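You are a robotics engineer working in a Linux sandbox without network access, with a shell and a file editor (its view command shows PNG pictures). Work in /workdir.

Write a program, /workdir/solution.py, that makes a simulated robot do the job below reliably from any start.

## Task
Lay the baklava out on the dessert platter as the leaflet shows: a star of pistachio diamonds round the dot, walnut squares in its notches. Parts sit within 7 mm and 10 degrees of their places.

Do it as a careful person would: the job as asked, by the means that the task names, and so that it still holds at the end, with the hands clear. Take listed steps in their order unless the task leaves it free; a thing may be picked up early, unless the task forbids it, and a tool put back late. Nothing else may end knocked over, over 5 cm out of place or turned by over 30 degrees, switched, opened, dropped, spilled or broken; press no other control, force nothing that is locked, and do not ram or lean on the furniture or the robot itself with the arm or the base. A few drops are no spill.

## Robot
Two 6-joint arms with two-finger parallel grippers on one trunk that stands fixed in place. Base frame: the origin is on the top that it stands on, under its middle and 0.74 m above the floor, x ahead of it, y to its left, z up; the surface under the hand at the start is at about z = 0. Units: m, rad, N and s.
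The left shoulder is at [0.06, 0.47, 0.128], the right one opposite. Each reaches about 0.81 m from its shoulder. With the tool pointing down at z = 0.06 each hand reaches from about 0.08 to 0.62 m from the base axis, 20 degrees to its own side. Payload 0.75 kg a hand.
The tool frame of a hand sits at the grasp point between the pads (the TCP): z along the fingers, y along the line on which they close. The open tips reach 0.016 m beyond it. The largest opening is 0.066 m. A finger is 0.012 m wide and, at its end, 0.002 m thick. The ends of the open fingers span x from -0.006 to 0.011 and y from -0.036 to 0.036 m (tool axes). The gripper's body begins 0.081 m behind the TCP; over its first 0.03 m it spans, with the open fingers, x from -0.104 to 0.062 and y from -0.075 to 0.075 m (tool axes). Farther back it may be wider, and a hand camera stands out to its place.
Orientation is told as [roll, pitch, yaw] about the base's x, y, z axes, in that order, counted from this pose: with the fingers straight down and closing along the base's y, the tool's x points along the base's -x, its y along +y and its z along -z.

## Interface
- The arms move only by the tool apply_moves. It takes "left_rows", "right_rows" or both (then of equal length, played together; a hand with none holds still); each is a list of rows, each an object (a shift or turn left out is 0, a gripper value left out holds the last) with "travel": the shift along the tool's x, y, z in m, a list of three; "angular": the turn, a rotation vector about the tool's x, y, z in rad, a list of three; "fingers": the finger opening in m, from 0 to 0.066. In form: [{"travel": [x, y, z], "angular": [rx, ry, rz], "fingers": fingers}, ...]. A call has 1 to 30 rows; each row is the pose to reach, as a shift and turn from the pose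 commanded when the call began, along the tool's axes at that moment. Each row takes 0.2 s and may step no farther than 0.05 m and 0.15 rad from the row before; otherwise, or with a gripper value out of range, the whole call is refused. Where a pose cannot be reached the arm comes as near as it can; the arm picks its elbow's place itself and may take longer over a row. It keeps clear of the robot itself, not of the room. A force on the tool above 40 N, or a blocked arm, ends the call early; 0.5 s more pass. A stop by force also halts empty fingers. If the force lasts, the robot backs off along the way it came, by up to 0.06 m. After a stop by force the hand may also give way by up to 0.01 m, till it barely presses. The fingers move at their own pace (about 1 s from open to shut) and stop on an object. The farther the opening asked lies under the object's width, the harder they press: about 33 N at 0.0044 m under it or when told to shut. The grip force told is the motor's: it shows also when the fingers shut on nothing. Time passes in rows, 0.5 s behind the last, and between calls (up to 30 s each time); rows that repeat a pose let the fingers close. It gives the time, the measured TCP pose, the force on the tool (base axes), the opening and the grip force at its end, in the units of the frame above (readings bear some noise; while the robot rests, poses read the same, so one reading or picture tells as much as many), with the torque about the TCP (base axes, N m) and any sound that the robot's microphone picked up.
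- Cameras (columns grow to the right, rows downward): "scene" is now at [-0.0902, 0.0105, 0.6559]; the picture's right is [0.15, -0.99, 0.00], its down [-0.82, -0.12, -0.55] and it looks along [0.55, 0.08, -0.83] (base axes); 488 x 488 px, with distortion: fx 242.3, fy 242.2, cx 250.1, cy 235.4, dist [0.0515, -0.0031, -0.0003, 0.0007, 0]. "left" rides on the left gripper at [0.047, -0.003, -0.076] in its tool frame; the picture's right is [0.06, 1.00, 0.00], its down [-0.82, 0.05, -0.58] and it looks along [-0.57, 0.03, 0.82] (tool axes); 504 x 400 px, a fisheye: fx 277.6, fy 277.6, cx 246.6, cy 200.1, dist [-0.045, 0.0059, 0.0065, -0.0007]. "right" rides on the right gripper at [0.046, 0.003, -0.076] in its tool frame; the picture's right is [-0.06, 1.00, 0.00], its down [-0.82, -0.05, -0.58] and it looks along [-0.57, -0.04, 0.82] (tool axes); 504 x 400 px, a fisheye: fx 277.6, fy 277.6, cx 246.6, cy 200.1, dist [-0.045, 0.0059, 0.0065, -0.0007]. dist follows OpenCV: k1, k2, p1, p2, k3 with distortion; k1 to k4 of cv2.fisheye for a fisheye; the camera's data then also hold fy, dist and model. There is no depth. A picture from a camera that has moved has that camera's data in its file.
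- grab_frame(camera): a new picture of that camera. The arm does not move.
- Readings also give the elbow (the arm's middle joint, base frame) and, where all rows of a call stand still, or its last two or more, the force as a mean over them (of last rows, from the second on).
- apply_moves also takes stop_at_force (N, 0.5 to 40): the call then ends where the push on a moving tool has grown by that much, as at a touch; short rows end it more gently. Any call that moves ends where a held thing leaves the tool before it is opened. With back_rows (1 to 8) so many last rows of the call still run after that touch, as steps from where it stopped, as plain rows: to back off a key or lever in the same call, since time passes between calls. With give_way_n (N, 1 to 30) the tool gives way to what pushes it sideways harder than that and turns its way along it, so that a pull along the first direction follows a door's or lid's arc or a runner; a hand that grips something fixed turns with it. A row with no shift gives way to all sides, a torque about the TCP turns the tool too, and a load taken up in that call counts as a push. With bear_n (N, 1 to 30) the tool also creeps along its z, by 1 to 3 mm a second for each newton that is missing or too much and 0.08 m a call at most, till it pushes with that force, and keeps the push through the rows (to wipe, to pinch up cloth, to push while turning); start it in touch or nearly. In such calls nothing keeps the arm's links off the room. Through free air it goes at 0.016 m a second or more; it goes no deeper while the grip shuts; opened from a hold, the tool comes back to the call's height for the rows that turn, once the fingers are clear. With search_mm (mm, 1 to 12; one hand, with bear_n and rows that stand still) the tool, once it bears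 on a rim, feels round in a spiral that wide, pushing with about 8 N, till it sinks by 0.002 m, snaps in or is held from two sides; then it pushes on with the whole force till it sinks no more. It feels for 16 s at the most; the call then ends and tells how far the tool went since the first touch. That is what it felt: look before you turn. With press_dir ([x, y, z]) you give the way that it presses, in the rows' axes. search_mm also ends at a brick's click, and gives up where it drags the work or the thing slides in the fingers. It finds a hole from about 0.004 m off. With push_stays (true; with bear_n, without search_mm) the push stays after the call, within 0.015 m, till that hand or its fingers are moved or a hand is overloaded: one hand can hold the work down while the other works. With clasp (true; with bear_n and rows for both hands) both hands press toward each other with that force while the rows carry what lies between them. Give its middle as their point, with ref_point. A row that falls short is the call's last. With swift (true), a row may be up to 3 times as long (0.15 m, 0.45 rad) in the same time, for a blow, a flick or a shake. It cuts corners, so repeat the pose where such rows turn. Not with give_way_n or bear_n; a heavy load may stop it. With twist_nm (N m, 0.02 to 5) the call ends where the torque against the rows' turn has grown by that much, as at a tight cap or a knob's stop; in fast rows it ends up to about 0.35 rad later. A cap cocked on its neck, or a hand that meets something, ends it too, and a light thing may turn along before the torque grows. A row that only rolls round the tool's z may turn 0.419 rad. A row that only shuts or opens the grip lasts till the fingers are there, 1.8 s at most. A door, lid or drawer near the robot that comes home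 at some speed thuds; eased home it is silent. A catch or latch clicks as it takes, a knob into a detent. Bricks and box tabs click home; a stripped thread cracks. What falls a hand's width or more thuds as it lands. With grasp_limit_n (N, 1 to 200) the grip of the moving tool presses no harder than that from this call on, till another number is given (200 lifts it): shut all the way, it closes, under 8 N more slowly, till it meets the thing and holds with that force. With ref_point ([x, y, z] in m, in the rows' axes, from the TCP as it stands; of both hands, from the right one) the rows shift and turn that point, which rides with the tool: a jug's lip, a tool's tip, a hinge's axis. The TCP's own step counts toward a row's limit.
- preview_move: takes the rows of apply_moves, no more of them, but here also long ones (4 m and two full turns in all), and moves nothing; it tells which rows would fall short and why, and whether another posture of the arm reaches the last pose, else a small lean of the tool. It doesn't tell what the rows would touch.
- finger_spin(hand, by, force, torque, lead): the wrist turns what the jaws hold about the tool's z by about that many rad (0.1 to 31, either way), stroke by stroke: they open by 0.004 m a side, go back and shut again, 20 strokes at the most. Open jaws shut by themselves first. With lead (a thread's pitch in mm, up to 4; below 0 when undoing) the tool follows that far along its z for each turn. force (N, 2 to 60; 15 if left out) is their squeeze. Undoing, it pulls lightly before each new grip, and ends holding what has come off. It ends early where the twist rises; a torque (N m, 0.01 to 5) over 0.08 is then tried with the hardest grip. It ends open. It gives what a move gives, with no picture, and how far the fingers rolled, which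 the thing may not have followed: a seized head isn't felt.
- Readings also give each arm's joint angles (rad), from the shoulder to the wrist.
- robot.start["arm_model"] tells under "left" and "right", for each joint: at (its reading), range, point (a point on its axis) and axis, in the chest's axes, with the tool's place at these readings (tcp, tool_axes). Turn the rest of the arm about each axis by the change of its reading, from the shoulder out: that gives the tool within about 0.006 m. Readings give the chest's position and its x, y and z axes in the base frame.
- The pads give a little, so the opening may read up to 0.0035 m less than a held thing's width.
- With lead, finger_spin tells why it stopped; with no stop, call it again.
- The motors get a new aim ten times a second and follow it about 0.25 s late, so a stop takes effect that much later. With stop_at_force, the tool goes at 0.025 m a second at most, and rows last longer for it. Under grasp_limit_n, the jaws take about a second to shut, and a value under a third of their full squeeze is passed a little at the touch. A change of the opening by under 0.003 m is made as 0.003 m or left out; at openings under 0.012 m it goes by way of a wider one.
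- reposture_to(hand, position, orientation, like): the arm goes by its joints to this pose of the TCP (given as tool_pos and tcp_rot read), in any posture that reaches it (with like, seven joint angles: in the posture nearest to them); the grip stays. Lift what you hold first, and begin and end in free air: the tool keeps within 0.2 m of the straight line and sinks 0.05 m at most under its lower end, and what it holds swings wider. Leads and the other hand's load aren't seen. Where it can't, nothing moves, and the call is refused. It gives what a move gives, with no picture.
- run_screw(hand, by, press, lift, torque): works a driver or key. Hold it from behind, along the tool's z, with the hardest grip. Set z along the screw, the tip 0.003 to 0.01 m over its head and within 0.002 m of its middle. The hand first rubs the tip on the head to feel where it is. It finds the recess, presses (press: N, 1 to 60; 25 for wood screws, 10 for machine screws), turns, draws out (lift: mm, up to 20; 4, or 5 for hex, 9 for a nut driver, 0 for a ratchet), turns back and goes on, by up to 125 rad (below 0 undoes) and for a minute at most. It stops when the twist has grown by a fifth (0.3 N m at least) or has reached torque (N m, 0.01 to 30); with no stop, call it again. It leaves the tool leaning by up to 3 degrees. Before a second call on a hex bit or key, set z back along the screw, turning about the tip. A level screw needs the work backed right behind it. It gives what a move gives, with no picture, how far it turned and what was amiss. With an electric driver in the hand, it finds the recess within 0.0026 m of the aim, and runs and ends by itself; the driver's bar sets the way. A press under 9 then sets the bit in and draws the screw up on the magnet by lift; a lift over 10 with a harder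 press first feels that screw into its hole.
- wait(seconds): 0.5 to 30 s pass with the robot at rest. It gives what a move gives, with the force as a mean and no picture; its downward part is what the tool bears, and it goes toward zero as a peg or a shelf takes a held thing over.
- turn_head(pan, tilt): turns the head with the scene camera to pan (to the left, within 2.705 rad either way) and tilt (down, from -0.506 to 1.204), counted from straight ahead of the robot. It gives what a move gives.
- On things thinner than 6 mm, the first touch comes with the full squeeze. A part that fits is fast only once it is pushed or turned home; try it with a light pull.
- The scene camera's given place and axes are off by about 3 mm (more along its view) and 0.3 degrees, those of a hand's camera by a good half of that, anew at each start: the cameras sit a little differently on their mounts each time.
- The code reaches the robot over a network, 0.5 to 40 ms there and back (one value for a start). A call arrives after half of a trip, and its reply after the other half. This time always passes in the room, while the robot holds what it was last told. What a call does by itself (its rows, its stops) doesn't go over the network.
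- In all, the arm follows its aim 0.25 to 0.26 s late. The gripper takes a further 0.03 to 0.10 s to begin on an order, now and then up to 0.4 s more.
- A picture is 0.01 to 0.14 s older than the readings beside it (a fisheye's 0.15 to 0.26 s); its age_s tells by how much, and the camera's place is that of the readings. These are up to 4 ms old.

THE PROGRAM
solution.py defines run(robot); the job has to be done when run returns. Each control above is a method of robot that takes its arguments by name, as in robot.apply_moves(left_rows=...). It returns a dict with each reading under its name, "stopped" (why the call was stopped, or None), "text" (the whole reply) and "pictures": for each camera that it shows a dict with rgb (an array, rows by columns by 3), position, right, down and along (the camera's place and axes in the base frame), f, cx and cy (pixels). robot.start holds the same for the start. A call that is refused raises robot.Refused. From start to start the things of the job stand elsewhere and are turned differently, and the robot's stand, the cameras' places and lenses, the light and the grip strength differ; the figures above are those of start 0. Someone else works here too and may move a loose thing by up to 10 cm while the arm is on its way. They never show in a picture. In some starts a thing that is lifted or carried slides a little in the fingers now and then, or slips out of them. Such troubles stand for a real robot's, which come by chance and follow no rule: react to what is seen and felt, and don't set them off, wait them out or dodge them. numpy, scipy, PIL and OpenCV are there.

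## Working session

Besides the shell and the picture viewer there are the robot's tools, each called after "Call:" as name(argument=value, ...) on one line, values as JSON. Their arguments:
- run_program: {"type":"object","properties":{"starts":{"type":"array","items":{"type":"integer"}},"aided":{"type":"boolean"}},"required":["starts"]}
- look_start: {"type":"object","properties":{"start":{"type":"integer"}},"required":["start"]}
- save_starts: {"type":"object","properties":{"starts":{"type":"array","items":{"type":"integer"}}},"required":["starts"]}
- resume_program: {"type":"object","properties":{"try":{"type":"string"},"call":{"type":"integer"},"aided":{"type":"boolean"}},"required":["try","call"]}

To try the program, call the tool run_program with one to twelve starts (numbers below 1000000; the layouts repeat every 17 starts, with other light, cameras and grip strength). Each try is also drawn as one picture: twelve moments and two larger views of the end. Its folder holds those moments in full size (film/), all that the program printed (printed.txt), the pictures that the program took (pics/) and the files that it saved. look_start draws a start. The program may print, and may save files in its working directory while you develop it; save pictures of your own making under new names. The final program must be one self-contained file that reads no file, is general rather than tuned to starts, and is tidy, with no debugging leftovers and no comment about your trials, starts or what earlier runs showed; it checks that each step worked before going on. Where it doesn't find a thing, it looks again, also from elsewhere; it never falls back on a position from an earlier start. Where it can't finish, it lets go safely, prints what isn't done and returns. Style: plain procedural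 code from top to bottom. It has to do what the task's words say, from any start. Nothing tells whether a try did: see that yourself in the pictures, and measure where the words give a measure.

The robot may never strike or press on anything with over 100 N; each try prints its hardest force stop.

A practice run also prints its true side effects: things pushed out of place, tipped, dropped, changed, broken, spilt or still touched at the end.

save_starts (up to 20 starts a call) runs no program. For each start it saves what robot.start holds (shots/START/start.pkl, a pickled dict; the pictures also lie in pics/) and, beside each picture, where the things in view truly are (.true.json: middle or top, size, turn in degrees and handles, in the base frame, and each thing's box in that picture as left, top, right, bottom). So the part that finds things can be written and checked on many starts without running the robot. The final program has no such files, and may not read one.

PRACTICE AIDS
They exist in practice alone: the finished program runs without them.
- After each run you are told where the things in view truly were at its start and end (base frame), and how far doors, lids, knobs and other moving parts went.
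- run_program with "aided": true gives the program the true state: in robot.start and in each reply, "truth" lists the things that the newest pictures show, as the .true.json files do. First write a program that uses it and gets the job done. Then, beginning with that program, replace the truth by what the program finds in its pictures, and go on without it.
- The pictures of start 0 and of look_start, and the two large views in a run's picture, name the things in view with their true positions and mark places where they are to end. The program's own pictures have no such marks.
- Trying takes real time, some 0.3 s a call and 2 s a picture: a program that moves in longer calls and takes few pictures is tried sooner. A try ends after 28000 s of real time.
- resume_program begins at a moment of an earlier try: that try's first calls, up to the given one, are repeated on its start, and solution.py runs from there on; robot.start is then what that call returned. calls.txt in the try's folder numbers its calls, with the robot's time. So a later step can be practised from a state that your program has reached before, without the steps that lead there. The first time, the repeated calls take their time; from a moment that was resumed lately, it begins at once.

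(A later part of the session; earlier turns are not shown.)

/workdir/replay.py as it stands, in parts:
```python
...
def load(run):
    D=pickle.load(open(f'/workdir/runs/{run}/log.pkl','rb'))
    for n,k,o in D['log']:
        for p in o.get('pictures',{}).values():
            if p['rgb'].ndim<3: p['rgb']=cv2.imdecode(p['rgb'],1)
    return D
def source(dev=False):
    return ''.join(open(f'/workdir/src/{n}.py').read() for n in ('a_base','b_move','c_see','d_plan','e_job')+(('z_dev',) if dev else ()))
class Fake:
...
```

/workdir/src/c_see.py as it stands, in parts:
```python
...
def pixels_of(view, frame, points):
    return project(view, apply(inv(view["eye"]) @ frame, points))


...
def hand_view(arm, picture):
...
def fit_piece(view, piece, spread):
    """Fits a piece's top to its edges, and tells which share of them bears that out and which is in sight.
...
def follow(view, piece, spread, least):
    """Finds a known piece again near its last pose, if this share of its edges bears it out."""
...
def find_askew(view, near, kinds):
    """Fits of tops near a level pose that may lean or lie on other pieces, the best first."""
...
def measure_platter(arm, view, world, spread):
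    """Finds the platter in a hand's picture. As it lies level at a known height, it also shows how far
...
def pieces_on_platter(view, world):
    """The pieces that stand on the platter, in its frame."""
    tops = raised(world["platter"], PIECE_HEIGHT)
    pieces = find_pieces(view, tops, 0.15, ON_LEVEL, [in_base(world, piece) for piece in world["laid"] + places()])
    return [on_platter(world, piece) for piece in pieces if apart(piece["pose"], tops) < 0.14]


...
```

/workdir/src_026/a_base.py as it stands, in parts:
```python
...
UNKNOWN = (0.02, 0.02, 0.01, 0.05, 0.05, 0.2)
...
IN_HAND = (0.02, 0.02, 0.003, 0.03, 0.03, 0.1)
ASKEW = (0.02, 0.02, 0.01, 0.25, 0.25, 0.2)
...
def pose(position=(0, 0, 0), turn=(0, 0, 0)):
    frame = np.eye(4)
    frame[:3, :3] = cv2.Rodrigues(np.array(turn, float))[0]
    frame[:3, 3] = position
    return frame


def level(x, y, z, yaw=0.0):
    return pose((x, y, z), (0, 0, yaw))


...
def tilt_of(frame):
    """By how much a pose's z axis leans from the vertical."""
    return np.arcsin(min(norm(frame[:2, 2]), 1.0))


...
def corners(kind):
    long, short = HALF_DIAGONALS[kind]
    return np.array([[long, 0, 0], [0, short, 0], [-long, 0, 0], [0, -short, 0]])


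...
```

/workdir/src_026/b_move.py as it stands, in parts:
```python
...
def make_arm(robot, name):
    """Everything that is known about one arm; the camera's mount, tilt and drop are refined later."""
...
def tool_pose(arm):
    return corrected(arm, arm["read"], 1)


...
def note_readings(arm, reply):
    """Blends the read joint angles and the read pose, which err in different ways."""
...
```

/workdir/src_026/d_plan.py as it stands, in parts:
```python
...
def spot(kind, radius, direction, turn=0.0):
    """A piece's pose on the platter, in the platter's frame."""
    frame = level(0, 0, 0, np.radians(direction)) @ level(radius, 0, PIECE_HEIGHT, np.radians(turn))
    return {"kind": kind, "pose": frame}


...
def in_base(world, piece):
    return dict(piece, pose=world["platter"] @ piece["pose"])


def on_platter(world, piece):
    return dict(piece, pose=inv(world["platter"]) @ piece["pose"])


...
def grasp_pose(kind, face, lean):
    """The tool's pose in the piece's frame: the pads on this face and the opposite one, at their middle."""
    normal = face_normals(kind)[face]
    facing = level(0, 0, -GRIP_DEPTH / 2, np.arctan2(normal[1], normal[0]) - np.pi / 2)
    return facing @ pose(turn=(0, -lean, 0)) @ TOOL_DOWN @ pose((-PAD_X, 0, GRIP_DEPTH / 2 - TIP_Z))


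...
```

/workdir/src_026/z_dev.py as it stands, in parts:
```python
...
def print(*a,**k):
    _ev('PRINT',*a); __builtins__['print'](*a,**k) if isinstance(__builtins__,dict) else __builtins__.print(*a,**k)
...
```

View /workdir/v/a.png

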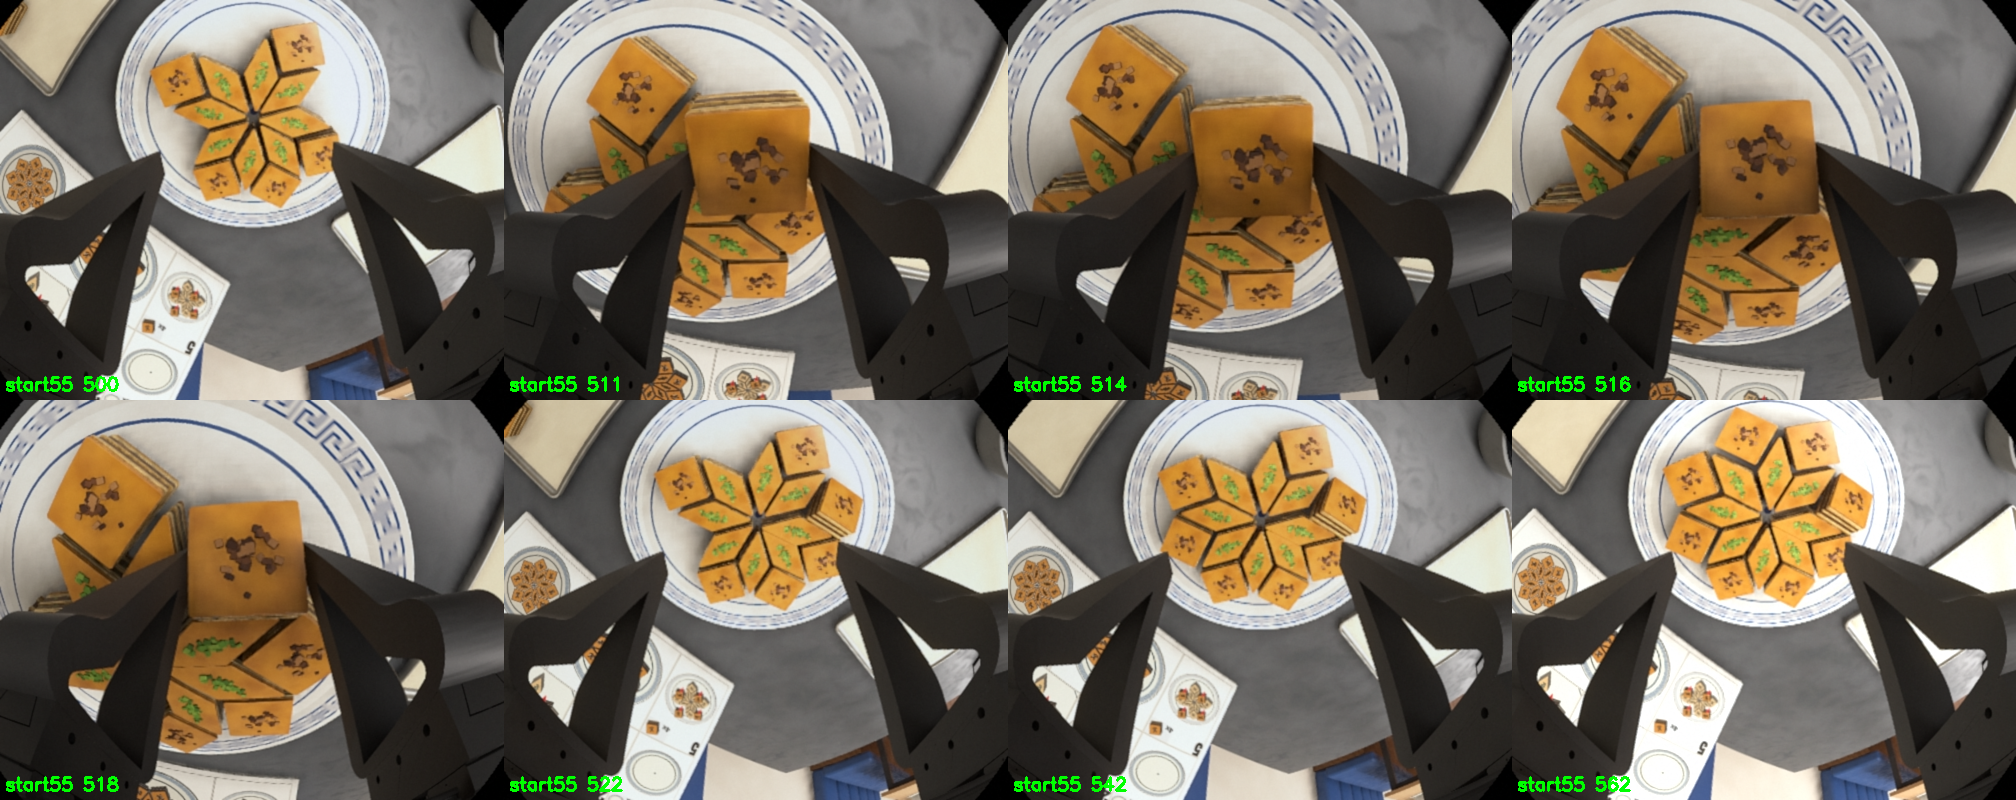

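```bash
cd /workdir; cat replay.py; cat src/b_move.py
```

```text
"""replay.py RUN : runs the present source against the logged replies (as long as the calls are of the same kind)."""
import pickle,sys,cv2,numpy as np
def load(run):
    D=pickle.load(open(f'/workdir/runs/{run}/log.pkl','rb'))
    for n,k,o in D['log']:
        for p in o.get('pictures',{}).values():
            if p['rgb'].ndim<3: p['rgb']=cv2.imdecode(p['rgb'],1)
    return D
def source(dev=False):
    return ''.join(open(f'/workdir/src/{n}.py').read() for n in ('a_base','b_move','c_see','d_plan','e_job')+(('z_dev',) if dev else ()))
class Fake:
    class Refused(Exception): pass
    def __init__(s,D): s.start=D['start']; s.log=D['log']; s.i=0
    def __getattr__(s,n):
        def f(**k):
            m,_,o=s.log[s.i]; s.i+=1
            if m!=n: raise RuntimeError(f'call {s.i}: wanted {n}, log has {m}')
            return o
        return f
if __name__=='__main__':
    g={'_REPLAY':'/workdir/v/events.txt'}; exec(compile(source(True),'solution.py','exec'),g); g['run'](Fake(load(sys.argv[1])))
# ---------------------------------------------------------------- arms

def make_arm(robot, name):
    """Everything that is known about one arm; the camera's mount, tilt and drop are refined later."""
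    start = robot.start
    model = start["arm_model"][name]
    chest = np.array(start["chest position"])
    tool = pose(np.array(model["tcp"]) + chest)
    tool[:3, :3] = Rotation.from_matrix(np.array(model["tool_axes"]).T).as_matrix()
    arm = {"name": name, "tool": tool,
           "at": np.array(model["at"])[JOINTS],
           "limits": np.array(model["range"])[JOINTS],
           "points": np.array(model["point"])[JOINTS] + chest,
           "axes": unit(np.array(model["axis"])[JOINTS]),
           "shoulder": np.array(model["point"][1]) + chest,
           "tilt": np.zeros(3), "drop": 0.0, "learnt": np.zeros((2, 6)),
           "parked": False, "load": None}
    note_readings(arm, start)
    arm["mount"] = inv(arm["read"]) @ camera_pose(start["pictures"][name])
    return arm


def forward(arm, q):
    """The tool's pose and the Jacobian at these joint angles."""
    frame, points, axes = np.eye(4), [], []
    for point, axis, angle in zip(arm["points"], arm["axes"], q - arm["at"]):
        points.append(apply(frame, point))
        axes.append(frame[:3, :3] @ axis)
        frame = frame @ pose(point, axis * angle) @ pose(-point)
    frame = frame @ arm["tool"]
    return frame, np.vstack([np.cross(axes, frame[:3, 3] - points).T, np.transpose(axes)])


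def inverse(arm, goal, q):
    """The joint angles near q that give the tool this pose."""
    for _ in range(40):
        frame, jacobian = forward(arm, q)
        miss = difference(goal, frame)
        if abs(miss).max() < 1e-6:
            break
        step = np.linalg.lstsq(jacobian, miss, rcond=1e-4)[0]
        q = q + step * min(1.0, 0.3 / abs(step).max())
    return np.r_[q[:5], wrap(q[5])]


def wrist_offset(arm, tool):
    return apply(tool, (0, 0, -WRIST_TO_TCP)) - arm["shoulder"]


def azimuth(arm, tool):
    offset = wrist_offset(arm, tool)
    return np.arctan2(offset[1], offset[0])


def roll_of(arm, tool):
    return wrap(yaw_of(tool @ TOOL_DOWN) - azimuth(arm, tool))


def corrected(arm, tool, sign):
    """From the motors' reading to the true pose (sign 1) or back (sign -1)."""
    tilt = apply(level(0, 0, 0, azimuth(arm, tool)), arm["tilt"])
    frame = pose(turn=sign * tilt) @ tool
    frame[:3, 3] = tool[:3, 3] - [0, 0, sign * arm["drop"]]
    return frame


def tool_pose(arm):
    return corrected(arm, arm["read"], 1)


def in_reach(arm, tool, spare=0.0):
    """Whether the trunk, the elbow, the shoulder and the wrist allow this pose, with some length to spare."""
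    tool = corrected(arm, tool, -1)
    offset = wrist_offset(arm, tool)
    length = norm(offset) + spare
    inward = -np.sign(arm["shoulder"][1]) * azimuth(arm, tool) + 2.5 * spare
    if not (0.18 < length < ARM_LENGTH - 0.007 and SWING_RANGE[0] < inward < SWING_RANGE[1]):
        return False
    if norm(offset[:2]) < 0.07 + spare:
        return False
    shoulder = np.arccos(offset[2] / length) - np.arccos(length / ARM_LENGTH)
    return shoulder < arm["limits"][1, 1] - 0.02 and abs(roll_of(arm, tool)) < 2.85 - 20 * spare


def note_readings(arm, reply):
    """Blends the read joint angles and the read pose, which err in different ways."""
    name = arm["name"]
    turn = Rotation.from_euler("xyz", reply[name + "_tcp_rot"]).as_rotvec()
    read = pose(reply[name + "_tool_pos"], turn) @ TOOL_DOWN
    q = np.array(reply[name + "_joint angles"])[JOINTS]
    frame, jacobian = forward(arm, q)
    weighted = jacobian.T * [12, 12, 12, 0.5, 0.5, 0.5]
    arm["q"] = q + np.linalg.solve(weighted @ jacobian + np.eye(6), weighted @ difference(read, frame))
    arm["read"] = forward(arm, arm["q"])[0]
    arm["opening"] = reply[name + "_width"]


def lag(arm, q, way):
    """How far from its command each joint comes to rest after turning up (1), down (-1) or not (0).

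    Gravity and friction give two edges; between them a joint doesn't move."""
    extra = norm(wrist_offset(arm, forward(arm, q)[0])[:2]) - 0.45
    up = np.array([-4.3, 6 + 26 * extra, 4 + 7 * extra, -1.5, -2, -5.2]) / 1000 + arm["learnt"][0]
    down = np.array([4.3, 29 + 80 * extra, 18 + 12 * extra, 1.5, 2, 5.2]) / 1000 + arm["learnt"][1]
    return (up + down) / 2 + way * (up - down) / 2


def resting_aim(arm):
    """The command under which the arm rests where it is."""
    return forward(arm, np.clip(arm["q"] - lag(arm, arm["q"], 0), *arm["limits"].T))[0]


def set_aim(robot, arm, aim):
    """Goes to a pose by the joints, after which the commanded pose is known exactly."""
    orientation = Rotation.from_matrix((aim @ TOOL_DOWN)[:3, :3]).as_euler("xyz")
    like = np.insert(inverse(arm, aim, arm["q"]), 2, 0.0)
    try:
        note_readings(arm, robot.reposture_to(hand=arm["name"], position=aim[:3, 3].tolist(),
                                              orientation=orientation.tolist(), like=like.tolist()))
        arm["aim"] = aim
    except robot.Refused:
        arm["aim"] = resting_aim(arm)


def renew_aim(robot, arm):
    """Takes up a known command where the arm stands."""
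    arm["learnt"] = np.zeros((2, 6))
    set_aim(robot, arm, resting_aim(arm))


def drifted(arm):
    """Whether the robot's command has strayed from the one noted here, which shows as a one-sided lag."""
    return abs(arm["learnt"].mean(0)).max() > 0.007


def recover(robot, arm):
    """After a move that ended early: rises into free air and takes up a known command again."""
    up = arm["read"][2, :3]
    rows = [{"travel": (up * height).tolist()} for height in (0.01, 0.03, 0.05)]
    note_readings(arm, robot.apply_moves(**{arm["name"] + "_rows": rows}))
    renew_aim(robot, arm)


def play(robot, arm, commands, openings, **options):
    """Plays joint commands as rows. Tells whether the arm went through them all."""
    arm["parked"] = False
    for first in range(0, len(commands), 24):
        aims = [forward(arm, q)[0] for q in commands[first:first + 24]]
        rows = []
        for aim, opening in zip(aims, openings[first:]):
            step = inv(arm["aim"]) @ aim
            rows.append({"travel": step[:3, 3].tolist(), "angular": turn_of(step).tolist()})
            if opening is not None:
                rows[-1]["fingers"] = float(opening)
        try:
            reply = robot.apply_moves(**{arm["name"] + "_rows": rows}, **options)
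        except robot.Refused:
            return False
        arm["aim"] = aims[-1]
        note_readings(arm, reply)
        off = arm["q"] - commands[first + len(aims) - 1] - lag(arm, arm["q"], 0)
        if reply["stopped"] or abs(off).max() > 0.08:
            recover(robot, arm)
            return False
    return True


def straight_path(arm, q, goal):
    """Joint angles, one set a row, that ease the tool along a straight line to the goal."""
    q_goal = inverse(arm, goal, q)
    frames = [forward(arm, between)[0] for between in np.linspace(q, q_goal, 7)]
    length = norm(goal[:3, 3] - frames[0][:3, 3])
    turn = 6 * max(norm(turn_of(inv(first) @ second)) for first, second in zip(frames, frames[1:]))
    count, paces = int(np.sqrt(length / 0.004)), np.zeros(1)
    while paces.sum() < max(length / 0.032, turn / 0.125, abs(q_goal - q)[:3].max() / 0.12, 0.1):
        count += 1
        paces = np.minimum(np.minimum(np.arange(count) + 1, count - np.arange(count)) / 3.5, 1)
    path = [q]
    for share in np.cumsum(paces) / paces.sum():
        between = q + share * (q_goal - q)
        frame = forward(arm, between)[0]
        frame[:3, 3] = (1 - share) * frames[0][:3, 3] + share * goal[:3, 3]
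        path.append(inverse(arm, frame, between))


def travel(robot, arm, *goals, opening=None, touching=False):
    """Moves the tool through these poses, leading each joint by its lag. Free moves refine that lag."""
    if not all(in_reach(arm, goal) for goal in goals):
        return False
    q, commands = arm["q"], []
    for goal in goals:
        path = straight_path(arm, q, corrected(arm, goal, -1))
        ways = np.sign(np.diff(path, axis=0)) * (np.ptp(path, axis=0) > 0.001)
        commands += [at - lag(arm, at, way) for at, way in zip(path, [ways[0], *ways])]
        q = path[-1]
    commands.append(commands[-1])
    if not play(robot, arm, commands, [opening] * len(commands)):
        return False
    if not touching:
        change = np.clip(0.45 * (arm["q"] - q), -0.003, 0.003) * np.array([ways[-1] > 0, ways[-1] < 0])
        arm["learnt"] = np.clip(arm["learnt"] + change, -0.02, 0.02)
    return True


def settle(robot, arm, *goals, within=0.0012, opening=None):
    """Travels, then repeats the last pose until the readings agree with it."""
    for _ in range(3):
        if not travel(robot, arm, *goals, opening=opening):
            return False
        if norm(difference(goals[-1], tool_pose(arm)) * [1, 1, 0.6, 0.03, 0.03, 0.03]) < within:
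            break
        goals = goals[-1:]
    return True


def set_fingers(robot, arm, opening):
    """Takes the lead off the joints, so that they don't creep, and works the fingers gently."""
    rest = arm["q"] - lag(arm, arm["q"], 0)
    return play(robot, arm, [rest, rest, rest], [None, opening, opening], grasp_limit_n=GRIP_FORCE)


def rise(robot, arm, height):
    """Lifts the tool straight up, or as far as it reaches."""
    for part in (1.0, 0.75, 0.5, 0.25):
        goal = raised(tool_pose(arm), part * height)
        if in_reach(arm, goal):
            return travel(robot, arm, goal)
    return False


def park_pose(arm):
    return level(*(arm["shoulder"][:2] + [0.26, 0]), 0.22) @ TOOL_DOWN


def park(robot, arm):
    """Takes a hand out of the other one's way and out of the scene camera's view."""
    if not arm["parked"]:
        arm["parked"] = travel(robot, arm, park_pose(arm))
    if drifted(arm):
        renew_aim(robot, arm)
```

```bash
cd /workdir; cat > vw.py <<'EOF'
"""helpers: rebuild arm/view/world at a logged picture"""
from replay import *
import glob,re,os,copy
exec(source()); np.set_printoptions(precision=1,suppress=True,linewidth=200)
_C={}
def run_data(d):
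    if d not in _C:
        _C.clear(); _C[d]=(pickle.load(open(f'/workdir/runs/{d}/log.pkl','rb')),open(f'/workdir/runs/{d}/events.txt').read().split('\n'))
    return _C[d]
def at(d,i):
    """arm, view, world at call i (1-based; must be a hand picture)"""
    D,ev=run_data(d); rb=Fake(D)
    name=D['log'][i-1][1]['camera']; p=dict(D['log'][i-1][2]['pictures'][name]); p['rgb']=cv2.imdecode(p['rgb'],1)
    M=[m for m in (re.match(r'(\d+) measure_platter (\w+) True (\[.*?\]) yaw (\S+) tilt (\[.*?\]) drop (\S+)',l) for l in ev) if m and int(m[1])<=i]
    m=[m for m in M if m[2]==name][-1]
    j=i-2
    while name+'_tool_pos' not in D['log'][j][2] or D['log'][j][0]=='grab_frame' or (D['log'][j][0]=='apply_moves' and name+'_rows' not in D['log'][j][1]) or (D['log'][j][0]=='reposture_to' and D['log'][j][1]['hand']!=name): j-=1
    a=make_arm(rb,name); note_readings(a,D['log'][j][2]); a['tilt'][:2]=np.radians(eval(m[5])); a['drop']=float(m[6])/1000
    a['mount'][:3,3]=np.array(eval([l for l in ev if f'calibrate_mount {name} True' in l][0].split('True')[1]))/1000
    w={'platter':level(*np.array(eval(M[-1][3]))/1000,np.radians(float(M[-1][4]))),'laid':[]}
    return a,hand_view(a,p),w,p['rgb']
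def draw(rgb,view,pieces,scale=3,colors=None):
    im=cv2.resize(rgb[...,::-1].copy(),None,fx=scale,fy=scale,interpolation=cv2.INTER_CUBIC)
    for k,p in enumerate(pieces):
        c=corners(p['kind']); pts=np.linspace(c,np.roll(c,-1,0),8,axis=1).reshape(-1,3)
        px=(pixels_of(view,p['pose'],pts)+0.5)*scale-0.5
        cv2.polylines(im,[np.round(px*16).astype(np.int32)],True,(colors[k] if colors else (255,0,0)),1,cv2.LINE_AA,4)
    return im
def desc(p): return f"{p['kind'][0]} s {p.get('support',0):.2f} sh {p.get('shown',0):.2f} {np.round(p['pose'][:3,3]*1000,1)} tilt {np.degrees(tilt_of(p['pose'])):.0f}"
EOF
cat > e20.py <<'EOF'
from vw import *
ims=[]
for i in (522,562):
    a,v,w,rgb=at('027_start55',i); measure_platter(a,v,w,UNKNOWN)
    P=pieces_on_platter(v,w)
    for p in P: print(i,desc(p), f"{np.degrees(np.arctan2(p['pose'][1,3],p['pose'][0,3]))%360:.0f}", '|', desc(on_platter(w,fit_piece(v,fit_piece(v,in_base(w,p),ASKEW),ASKEW))))
    tgt=w['platter']@spot('walnut',.0786,157.5)['pose']
    F=find_askew(v,tgt,['walnut']); print([desc(on_platter(w,f)) for f in F])
    ims.append(draw(rgb,v,[in_base(w,p) for p in P]+F[:1],4,[(255,0,0)]*len(P)+[(0,255,0)])[0:950,500:1550])
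cv2.imwrite('v/a.png',np.hstack(ims))
EOF
python3 e20.py
```

```text
522 p s 1.00 sh 1.00 [-30.8 -30.4  26.3] tilt 0 225 | p s 1.00 sh 1.00 [-31.1 -31.4  31.8] tilt 6
522 p s 1.00 sh 1.00 [ 29.6 -31.7  26. ] tilt 0 313 | p s 0.97 sh 1.00 [ 30.3 -32.5  27. ] tilt 9
522 w s 1.00 sh 1.00 [ 31.5 -76.   25.8] tilt 0 293 | w s 1.00 sh 1.00 [ 30.5 -75.1  28.9] tilt 9
522 p s 1.00 sh 1.00 [-43.8  -1.6  26. ] tilt 0 182 | p s 1.00 sh 1.00 [-44.3  -3.3  31.5] tilt 8
522 w s 0.95 sh 1.00 [29.9 75.2 25.1] tilt 0 68 | w s 0.94 sh 1.00 [29.9 75.2 25.3] tilt 2
522 p s 0.92 sh 1.00 [42.7 -0.4 26.1] tilt 0 359 | p s 1.00 sh 1.00 [39.  -3.6 36.6] tilt 4
522 w s 0.91 sh 1.00 [74.1 30.1 25.6] tilt 0 22 | w s 0.95 sh 1.00 [73.3 29.6 27. ] tilt 1
522 p s 0.89 sh 1.00 [  0.5 -44.1  26.1] tilt 0 271 | p s 0.88 sh 1.00 [ -2.6 -47.6  40.3] tilt 20
522 w s 0.89 sh 1.00 [-75.  -32.4  25.6] tilt 0 203 | w s 0.94 sh 1.00 [-74.7 -32.6  27.5] tilt 4
522 p s 0.75 sh 1.00 [ 1.1 44.  25.7] tilt 0 89 | p s 0.81 sh 1.00 [-8.7 20.4 65.4] tilt 24
522 w s 0.70 sh 0.72 [-27.9  74.4  25.5] tilt 0 111 | w s 0.64 sh 0.70 [-29.9  70.5  33.1] tilt 4
['w s 0.97 sh 1.00 [-71.8  24.9  48.1] tilt 35', 'w s 0.97 sh 1.00 [-71.6  24.2  49.6] tilt 35', 'w s 0.97 sh 1.00 [-71.6  24.3  49.5] tilt 35', 'w s 0.95 sh 1.00 [-71.7  24.5  49.1] tilt 35', 'w s 0.92 sh 0.95 [-69.   20.8  61.3] tilt 31', 'w s 0.84 sh 1.00 [-73.   31.9  29.2] tilt 47', 'w s 0.83 sh 1.00 [-70.   27.7  41.7] tilt 51', 'w s 0.75 sh 1.00 [-69.1  26.2  31.3] tilt 29', 'w s 0.73 sh 1.00 [-68.9  26.4  39.9] tilt 13']
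562 p s 1.00 sh 1.00 [-30.7 -30.4  26.3] tilt 0 225 | p s 1.00 sh 1.00 [-30.8 -30.8  33. ] tilt 11
562 p s 1.00 sh 1.00 [ 29.9 -31.8  26.3] tilt 0 313 | p s 1.00 sh 1.00 [ 28.2 -32.6  31.8] tilt 3
562 w s 1.00 sh 1.00 [ 31.4 -75.9  26. ] tilt 0 292 | w s 1.00 sh 1.00 [ 31.3 -75.3  26.2] tilt 7
562 w s 1.00 sh 1.00 [-33.1 -74.3  25.7] tilt 0 246 | w s 1.00 sh 1.00 [-32.3 -74.   26.6] tilt 12
562 p s 0.98 sh 1.00 [-44.4  -1.2  25.4] tilt 0 182 | p s 1.00 sh 1.00 [-43.8  -2.1  27.8] tilt 7
562 w s 0.98 sh 1.00 [29.8 75.2 25.1] tilt 0 68 | w s 0.98 sh 1.00 [30.5 76.3 23.1] tilt 1
562 w s 0.97 sh 1.00 [74.1 30.1 25.7] tilt 0 22 | w s 0.94 sh 1.00 [73.3 29.4 27.5] tilt 2
562 w s 0.94 sh 0.94 [ 73.5 -31.6  26. ] tilt 0 337 | w s 0.94 sh 0.94 [ 71.9 -32.2  29.3] tilt 3
562 p s 0.92 sh 1.00 [42.7 -0.4 26.2] tilt 0 359 | p s 1.00 sh 1.00 [40.5 -2.1 32.3] tilt 1
562 p s 0.89 sh 1.00 [  0.4 -44.2  26.2] tilt 0 271 | p s 0.91 sh 1.00 [ -2.1 -46.4  37.3] tilt 9
562 w s 0.84 sh 1.00 [-74.9 -32.4  25.8] tilt 0 203 | w s 1.00 sh 1.00 [-75.1 -32.1  24.7] tilt 1
562 p s 0.73 sh 1.00 [ 1.1 44.1 25.8] tilt 0 89 | p s 0.75 sh 1.00 [ 0.1 41.9 31.1] tilt 4
562 w s 0.72 sh 1.00 [-71.2  33.4  25.9] tilt 0 155 | w s 0.91 sh 1.00 [-68.4  21.1  61.3] tilt 31
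562 w s 0.67 sh 0.70 [-28.1  74.4  25.6] tilt 0 111 | w s 0.66 sh 0.69 [-29.6  69.5  35.1] tilt 4
['w s 0.98 sh 1.00 [-71.6  26.   45.7] tilt 33', 'w s 0.97 sh 1.00 [-71.2  24.2  50. ] tilt 35', 'w s 0.95 sh 1.00 [-71.1  23.8  51.1] tilt 35', 'w s 0.95 sh 1.00 [-71.1  23.8  51.2] tilt 35', 'w s 0.95 sh 1.00 [-71.1  23.8  51.1] tilt 35', 'w s 0.92 sh 1.00 [-68.4  21.2  61. ] tilt 30', 'w s 0.91 sh 1.00 [-68.4  21.   61.5] tilt 31', 'w s 0.72 sh 1.00 [-68.7  26.9  41.3] tilt 17']
```

View /workdir/v/a.png

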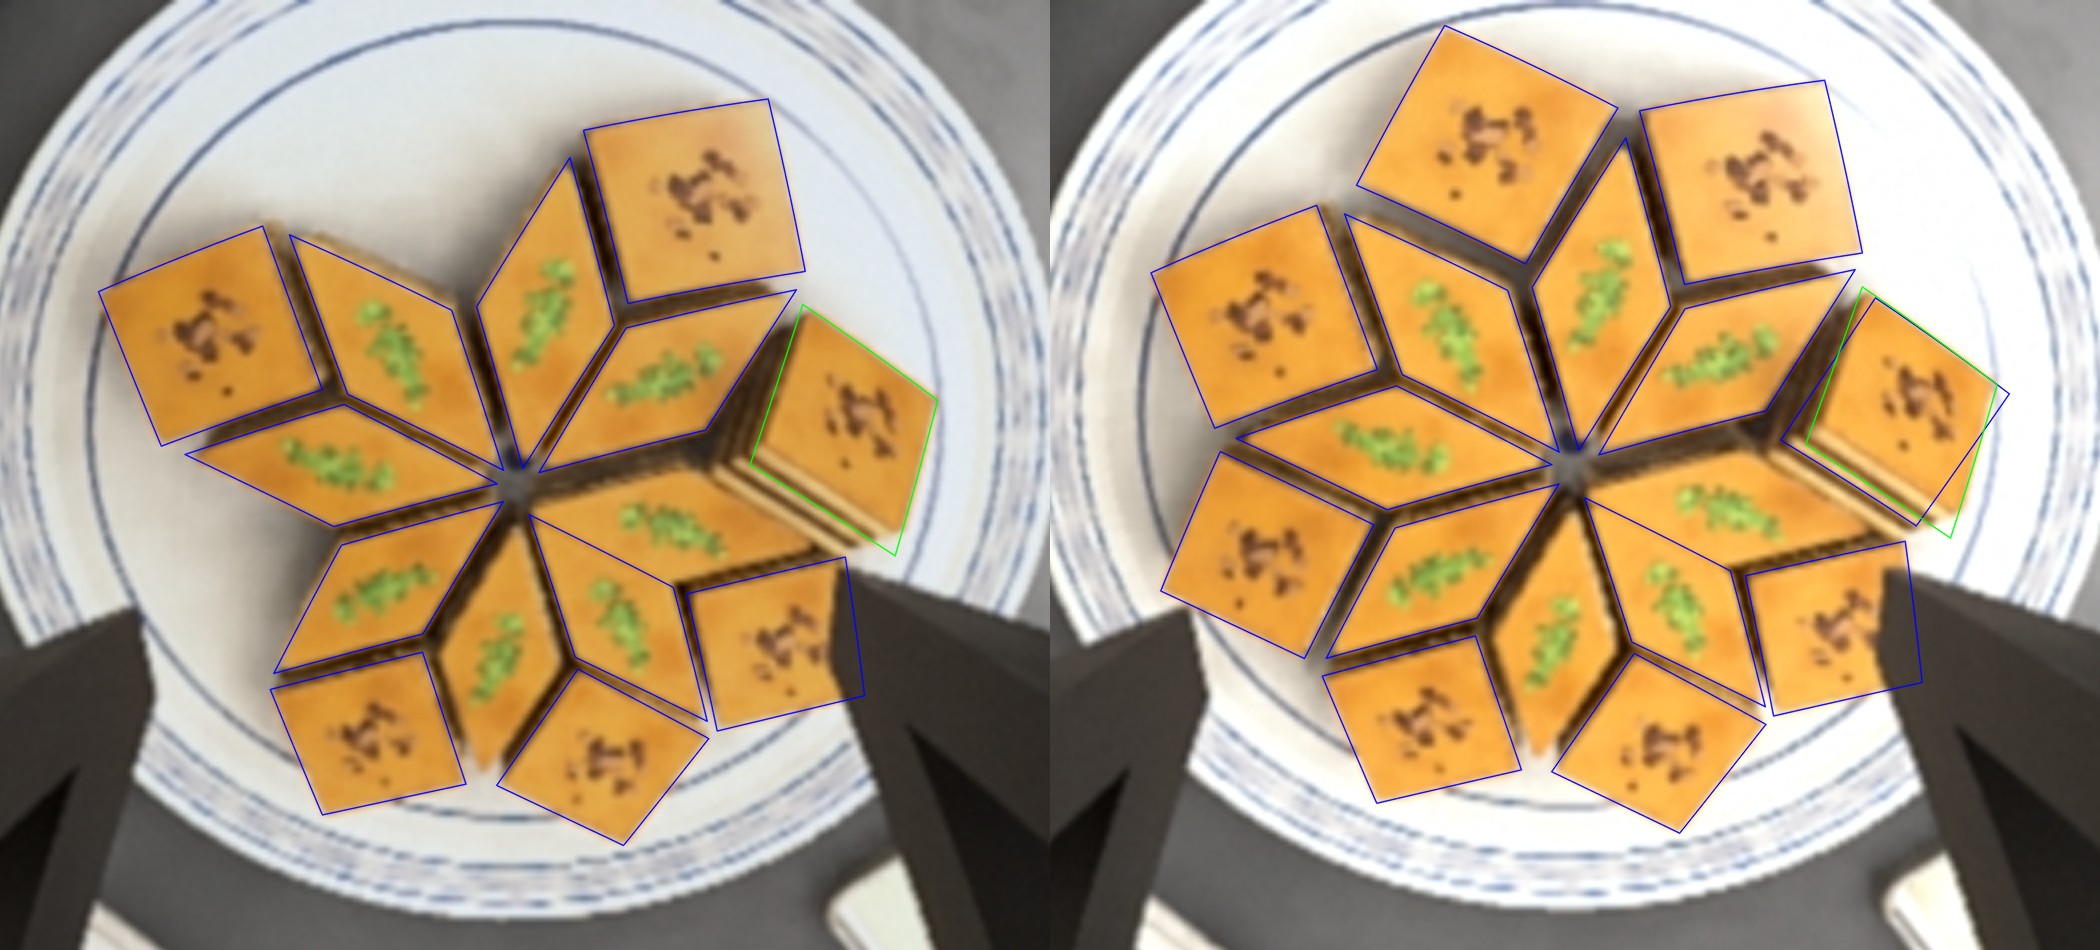

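```bash
cd /workdir; cat > e21.py <<'EOF'
from vw import *
ims=[]
def fol(d,i):
    D,ev=run_data(d); l=[l for l in ev if l.startswith(f'{i} follow')][0]
    return np.array(eval(re.search(r'(\[.*?\])',l)[1]))/1000
for i in (511,514,516,518,553,556,558,533):
    a,v,w,rgb=at('027_start55',i); v=dict(v,clear=v['inside'])
    T=tool_pose(a); P=T@inv(grasp_pose('walnut',0,0.0)); P[:3,3]=fol('027_start55',i)
    p={'kind':'walnut','pose':P}
    f=follow(v,p,IN_HAND,0.1)
    out=[]
    for t in np.radians([-30,-20,-10,0,10,20,30]):
        for dz in (0,-0.004):
            axis=T[:3,1]; Q=pose(turn=axis*t)@P; Q[:3,3]=P[:3,3]+[0,0,dz]
            g=fit_piece(v,{'kind':'walnut','pose':Q},(0.02,0.02,0.006,0.15,0.15,0.1)); out.append(g)
    g=max(out,key=lambda g:g['support'])
    rel=lambda f:(np.round((inv(T)@f['pose'])[:3,3]*1000,1),np.round(np.degrees((inv(T)@f['pose'])[:2,2]),1))
    print(i,desc(f),rel(f),'|',desc(g),rel(g))
    ims.append(draw(rgb,v,[f,g],3,[(255,0,0),(0,255,0)])[200:750,500:1000])
cv2.imwrite('v/a.png',np.vstack([np.hstack(ims[:4]),np.hstack(ims[4:])]))
EOF
python3 e21.py
```

```text
511 w s 0.64 sh 1.00 [252.5 -69.7  73.6] tilt 0 (array([ 8.8, -0.4, 10.4]), array([0.4, 0.1])) | w s 0.67 sh 1.00 [252.5 -70.4  77. ] tilt 19 (array([ 9., -1.,  7.]), array([16.4, -9.6]))
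514 w s 0.64 sh 1.00 [265.2 -63.6  58.5] tilt 3 (array([ 3.5, -0.4,  8.7]), array([ 3.2, -0.4])) | w s 0.77 sh 1.00 [265.3 -63.7  57.6] tilt 7 (array([ 3.4, -0.4,  9.7]), array([ 7. , -0.6]))
516 w s 0.55 sh 1.00 [261.3 -65.7  50.3] tilt 1 (array([ 6.8, -0.5,  4.5]), array([ 1. , -0.1])) | w s 0.91 sh 1.00 [261.7 -65.4  43.1] tilt 38 (array([ 6.2, -0.4, 11.8]), array([35.5, -0.2]))
518 w s 0.64 sh 1.00 [260.  -67.   46.9] tilt 1 (array([ 6.2, -0.2,  5.6]), array([1.9, 0.2])) | w s 0.95 sh 1.00 [259.8 -67.3  40.7] tilt 38 (array([ 6.3, -0.4, 11.9]), array([37.5, -0.1]))
553 w s 0.69 sh 1.00 [ 298.7 -174.6   75.2] tilt 2 (array([ 3.5, -0.2,  9.2]), array([2.2, 0.2])) | w s 0.72 sh 1.00 [ 299.1 -174.7   75.2] tilt 6 (array([ 3.1, -0.5,  9.2]), array([ 4.5, -3.7]))
556 w s 0.80 sh 1.00 [ 297.8 -172.6   53.6] tilt 1 (array([ 3.5, -0.3,  9.6]), array([ 2.2, -0.1])) | w s 0.91 sh 1.00 [ 299.  -172.2   53.3] tilt 3 (array([ 2.3, -0.3,  9.7]), array([-0.5,  0.4]))
558 w s 1.00 sh 1.00 [ 297.1 -172.7   43.1] tilt 2 (array([ 3.3, -0.2,  9.4]), array([1.5, 0.7])) | w s 1.00 sh 1.00 [ 297.1 -172.6   42.8] tilt 1 (array([ 3.3, -0.1,  9.7]), array([2.4, 1.9]))
533 w s 0.83 sh 1.00 [ 406.8 -133.1   73.6] tilt 1 (array([ 3.3, -0.2, 12.6]), array([ 1.4, -0.2])) | w s 0.89 sh 1.00 [ 406.9 -133.1   74. ] tilt 1 (array([ 3.3, -0.4, 12.2]), array([ 0. , -1.3]))
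```

View /workdir/v/a.png

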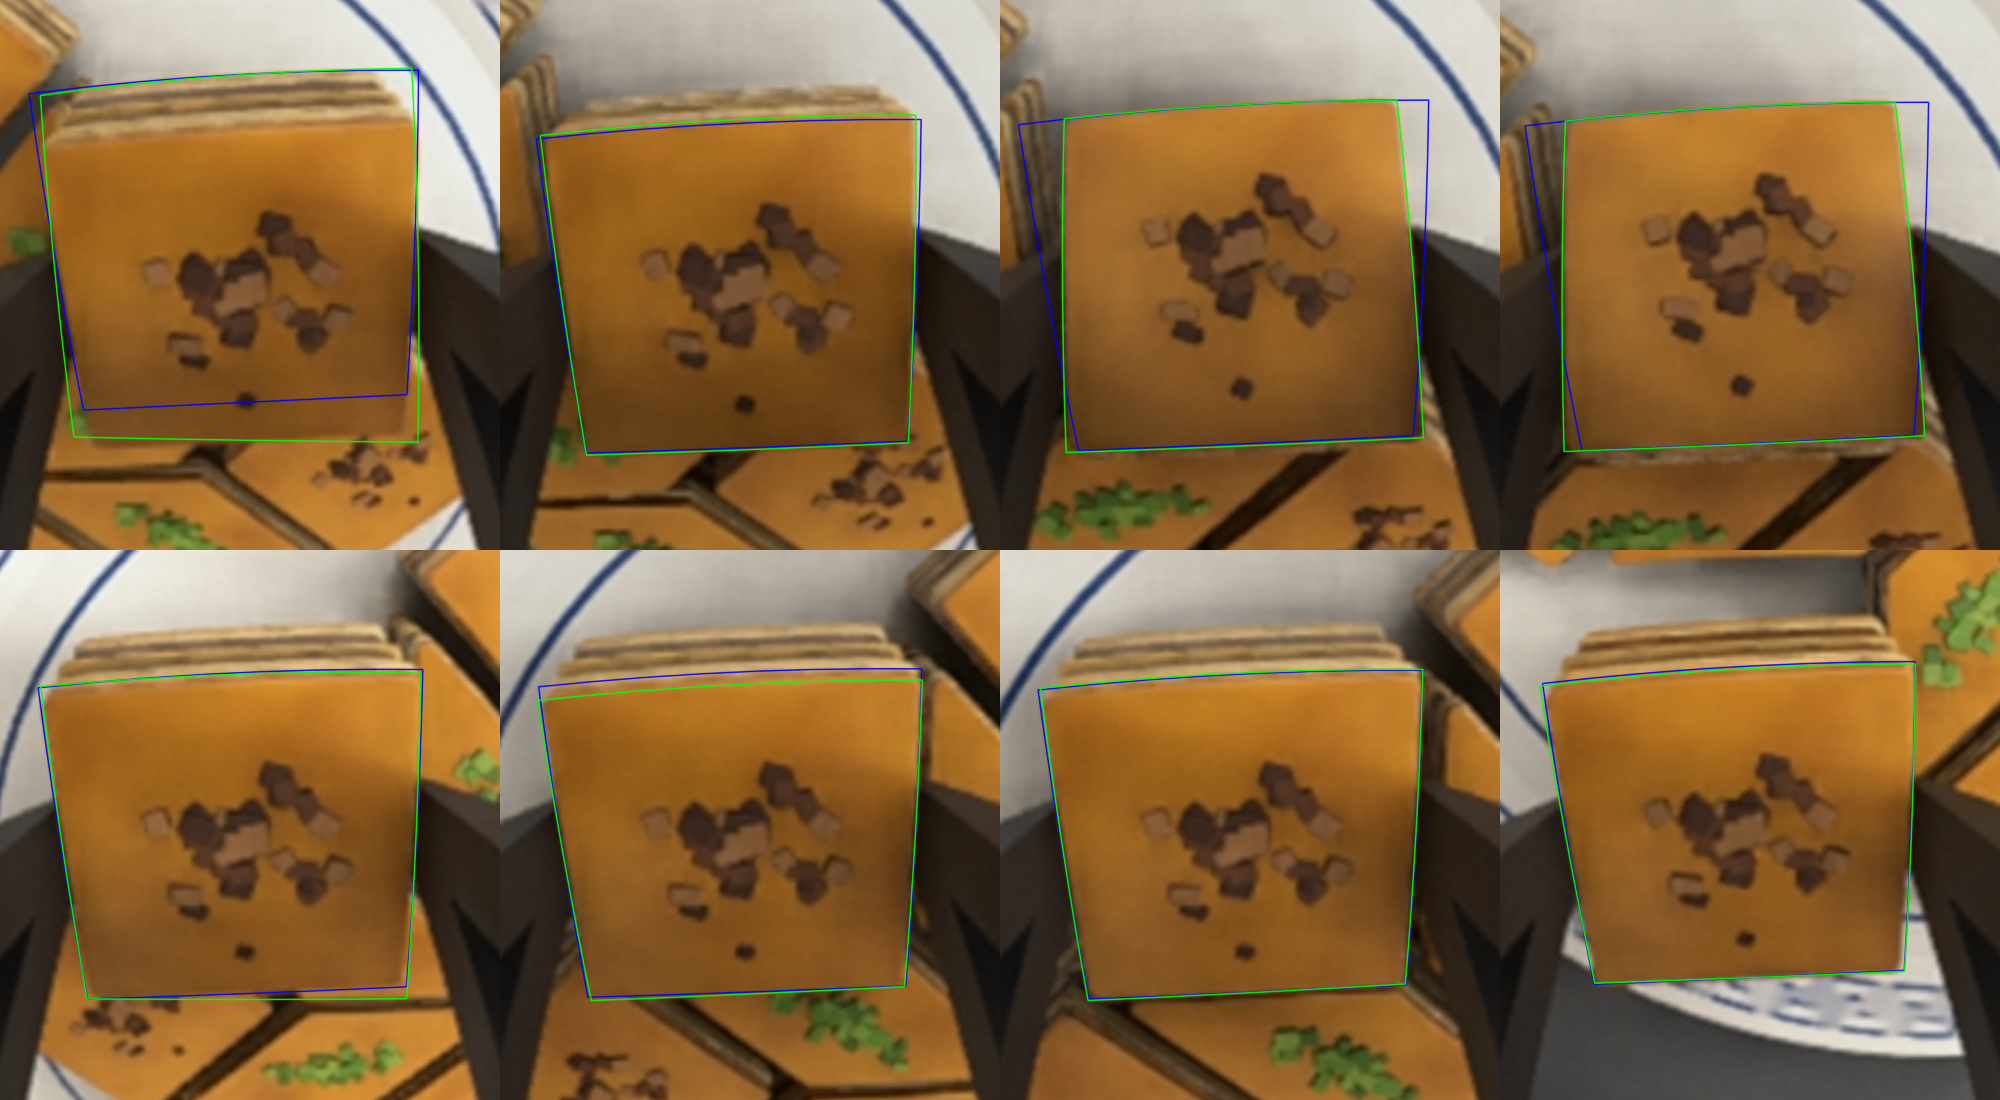

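```bash
cd /workdir; nproc; free -g | head -2; mkdir -p dump; cat > dump.py <<'EOF'
"""replays a run with its own solution.py and dumps the inputs of follow and pieces_on_platter"""
from replay import *
import copy,os
run=sys.argv[1]
D=load(run); g={'_REPLAY':'/dev/null'}; exec(compile(open(f'/workdir/runs/{run}/solution.py').read(),'solution.py','exec'),g)
out=[]; F=Fake(D)
f0=g['follow']; p0=g['pieces_on_platter']; c0=g['check_load']; A={}
def check_load(robot,arm,world):
    A['tool']=g['tool_pose'](arm); o=c0(robot,arm,world); A.clear(); return o
def follow(view,piece,spread,least):
    o=f0(view,piece,spread,least); out.append(dict(what='follow',i=F.i,eye=view['eye'].copy(),piece=copy.deepcopy(piece),spread=spread,least=least,res=o,tool=A.get('tool'))); return o
def pop(view,world):
    o=p0(view,world); out.append(dict(what='survey',i=F.i,eye=view['eye'].copy(),clear=cv2.imencode('.png',view['clear'])[1],platter=world['platter'].copy(),laid=copy.deepcopy(world['laid']),res=o)); return o
g.update(follow=follow,pieces_on_platter=pop,check_load=check_load)
g['run'](F)
pickle.dump(out,open(f'/workdir/dump/{run}.pkl','wb')); print(run,F.i,len(D['log']),len(out))
EOF
ls runs | grep -E '^02[467]_' | grep -v 026_start48 > /tmp/l.txt; wc -l /tmp/l.txt; export OMP_NUM_THREADS=1 OPENBLAS_NUM_THREADS=1; time (head -2 /tmp/l.txt | xargs -P2 -n1 python3 dump.py | cut -c1-150)
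```

```text
2
               total        used        free      shared  buff/cache   available
Mem:               3           0           3           0           0           3
35 /tmp/l.txt
Done: all 16 pieces lie in their places.
calls 452 pics 159 sim 795.6 cpu 118 stops [(167, 'stopped in row 6 (left hand): the held t')]
n=16 unclear 0 yaw 2.4 p137:1.8/0 p180:0.6/2 p226:1.7/1 p269:1.6/0 p2:1.8/1 p316:1.7/1 p47:2.1/1 p91:1.9/0 w112:2.3/0 w159:3.1/1 w201:3.7/0 w247:2.3/0
024_start17 452 452 134
Done: all 16 pieces lie in their places.
calls 483 pics 163 sim 845.0 cpu 120 stops []
n=16 unclear 0 yaw 0.4 p135:0.7/0 p179:0.8/0 p224:3.0/0 p269:2.5/2 p311:4.1/1 p360:1.0/1 p45:2.3/2 p89:1.7/0 w114:1.7/0 w159:3.0/0 w203:2.5/0 w21:2.6/
024_start19 483 483 140
real	2m3.097s
user	4m0.388s
sys	0m0.845s
```

```bash
cd /workdir; export OMP_NUM_THREADS=1 OPENBLAS_NUM_THREADS=1; tail -n +3 /tmp/l.txt | xargs -P2 -n1 python3 dump.py 2>&1 | grep -E '^02|Error' > /tmp/dump.log; cat /tmp/dump.log
```

```text
Still running in the background as job /tmp/bash_jobs.1000/e4c38b2b688a (pid 8409).
```

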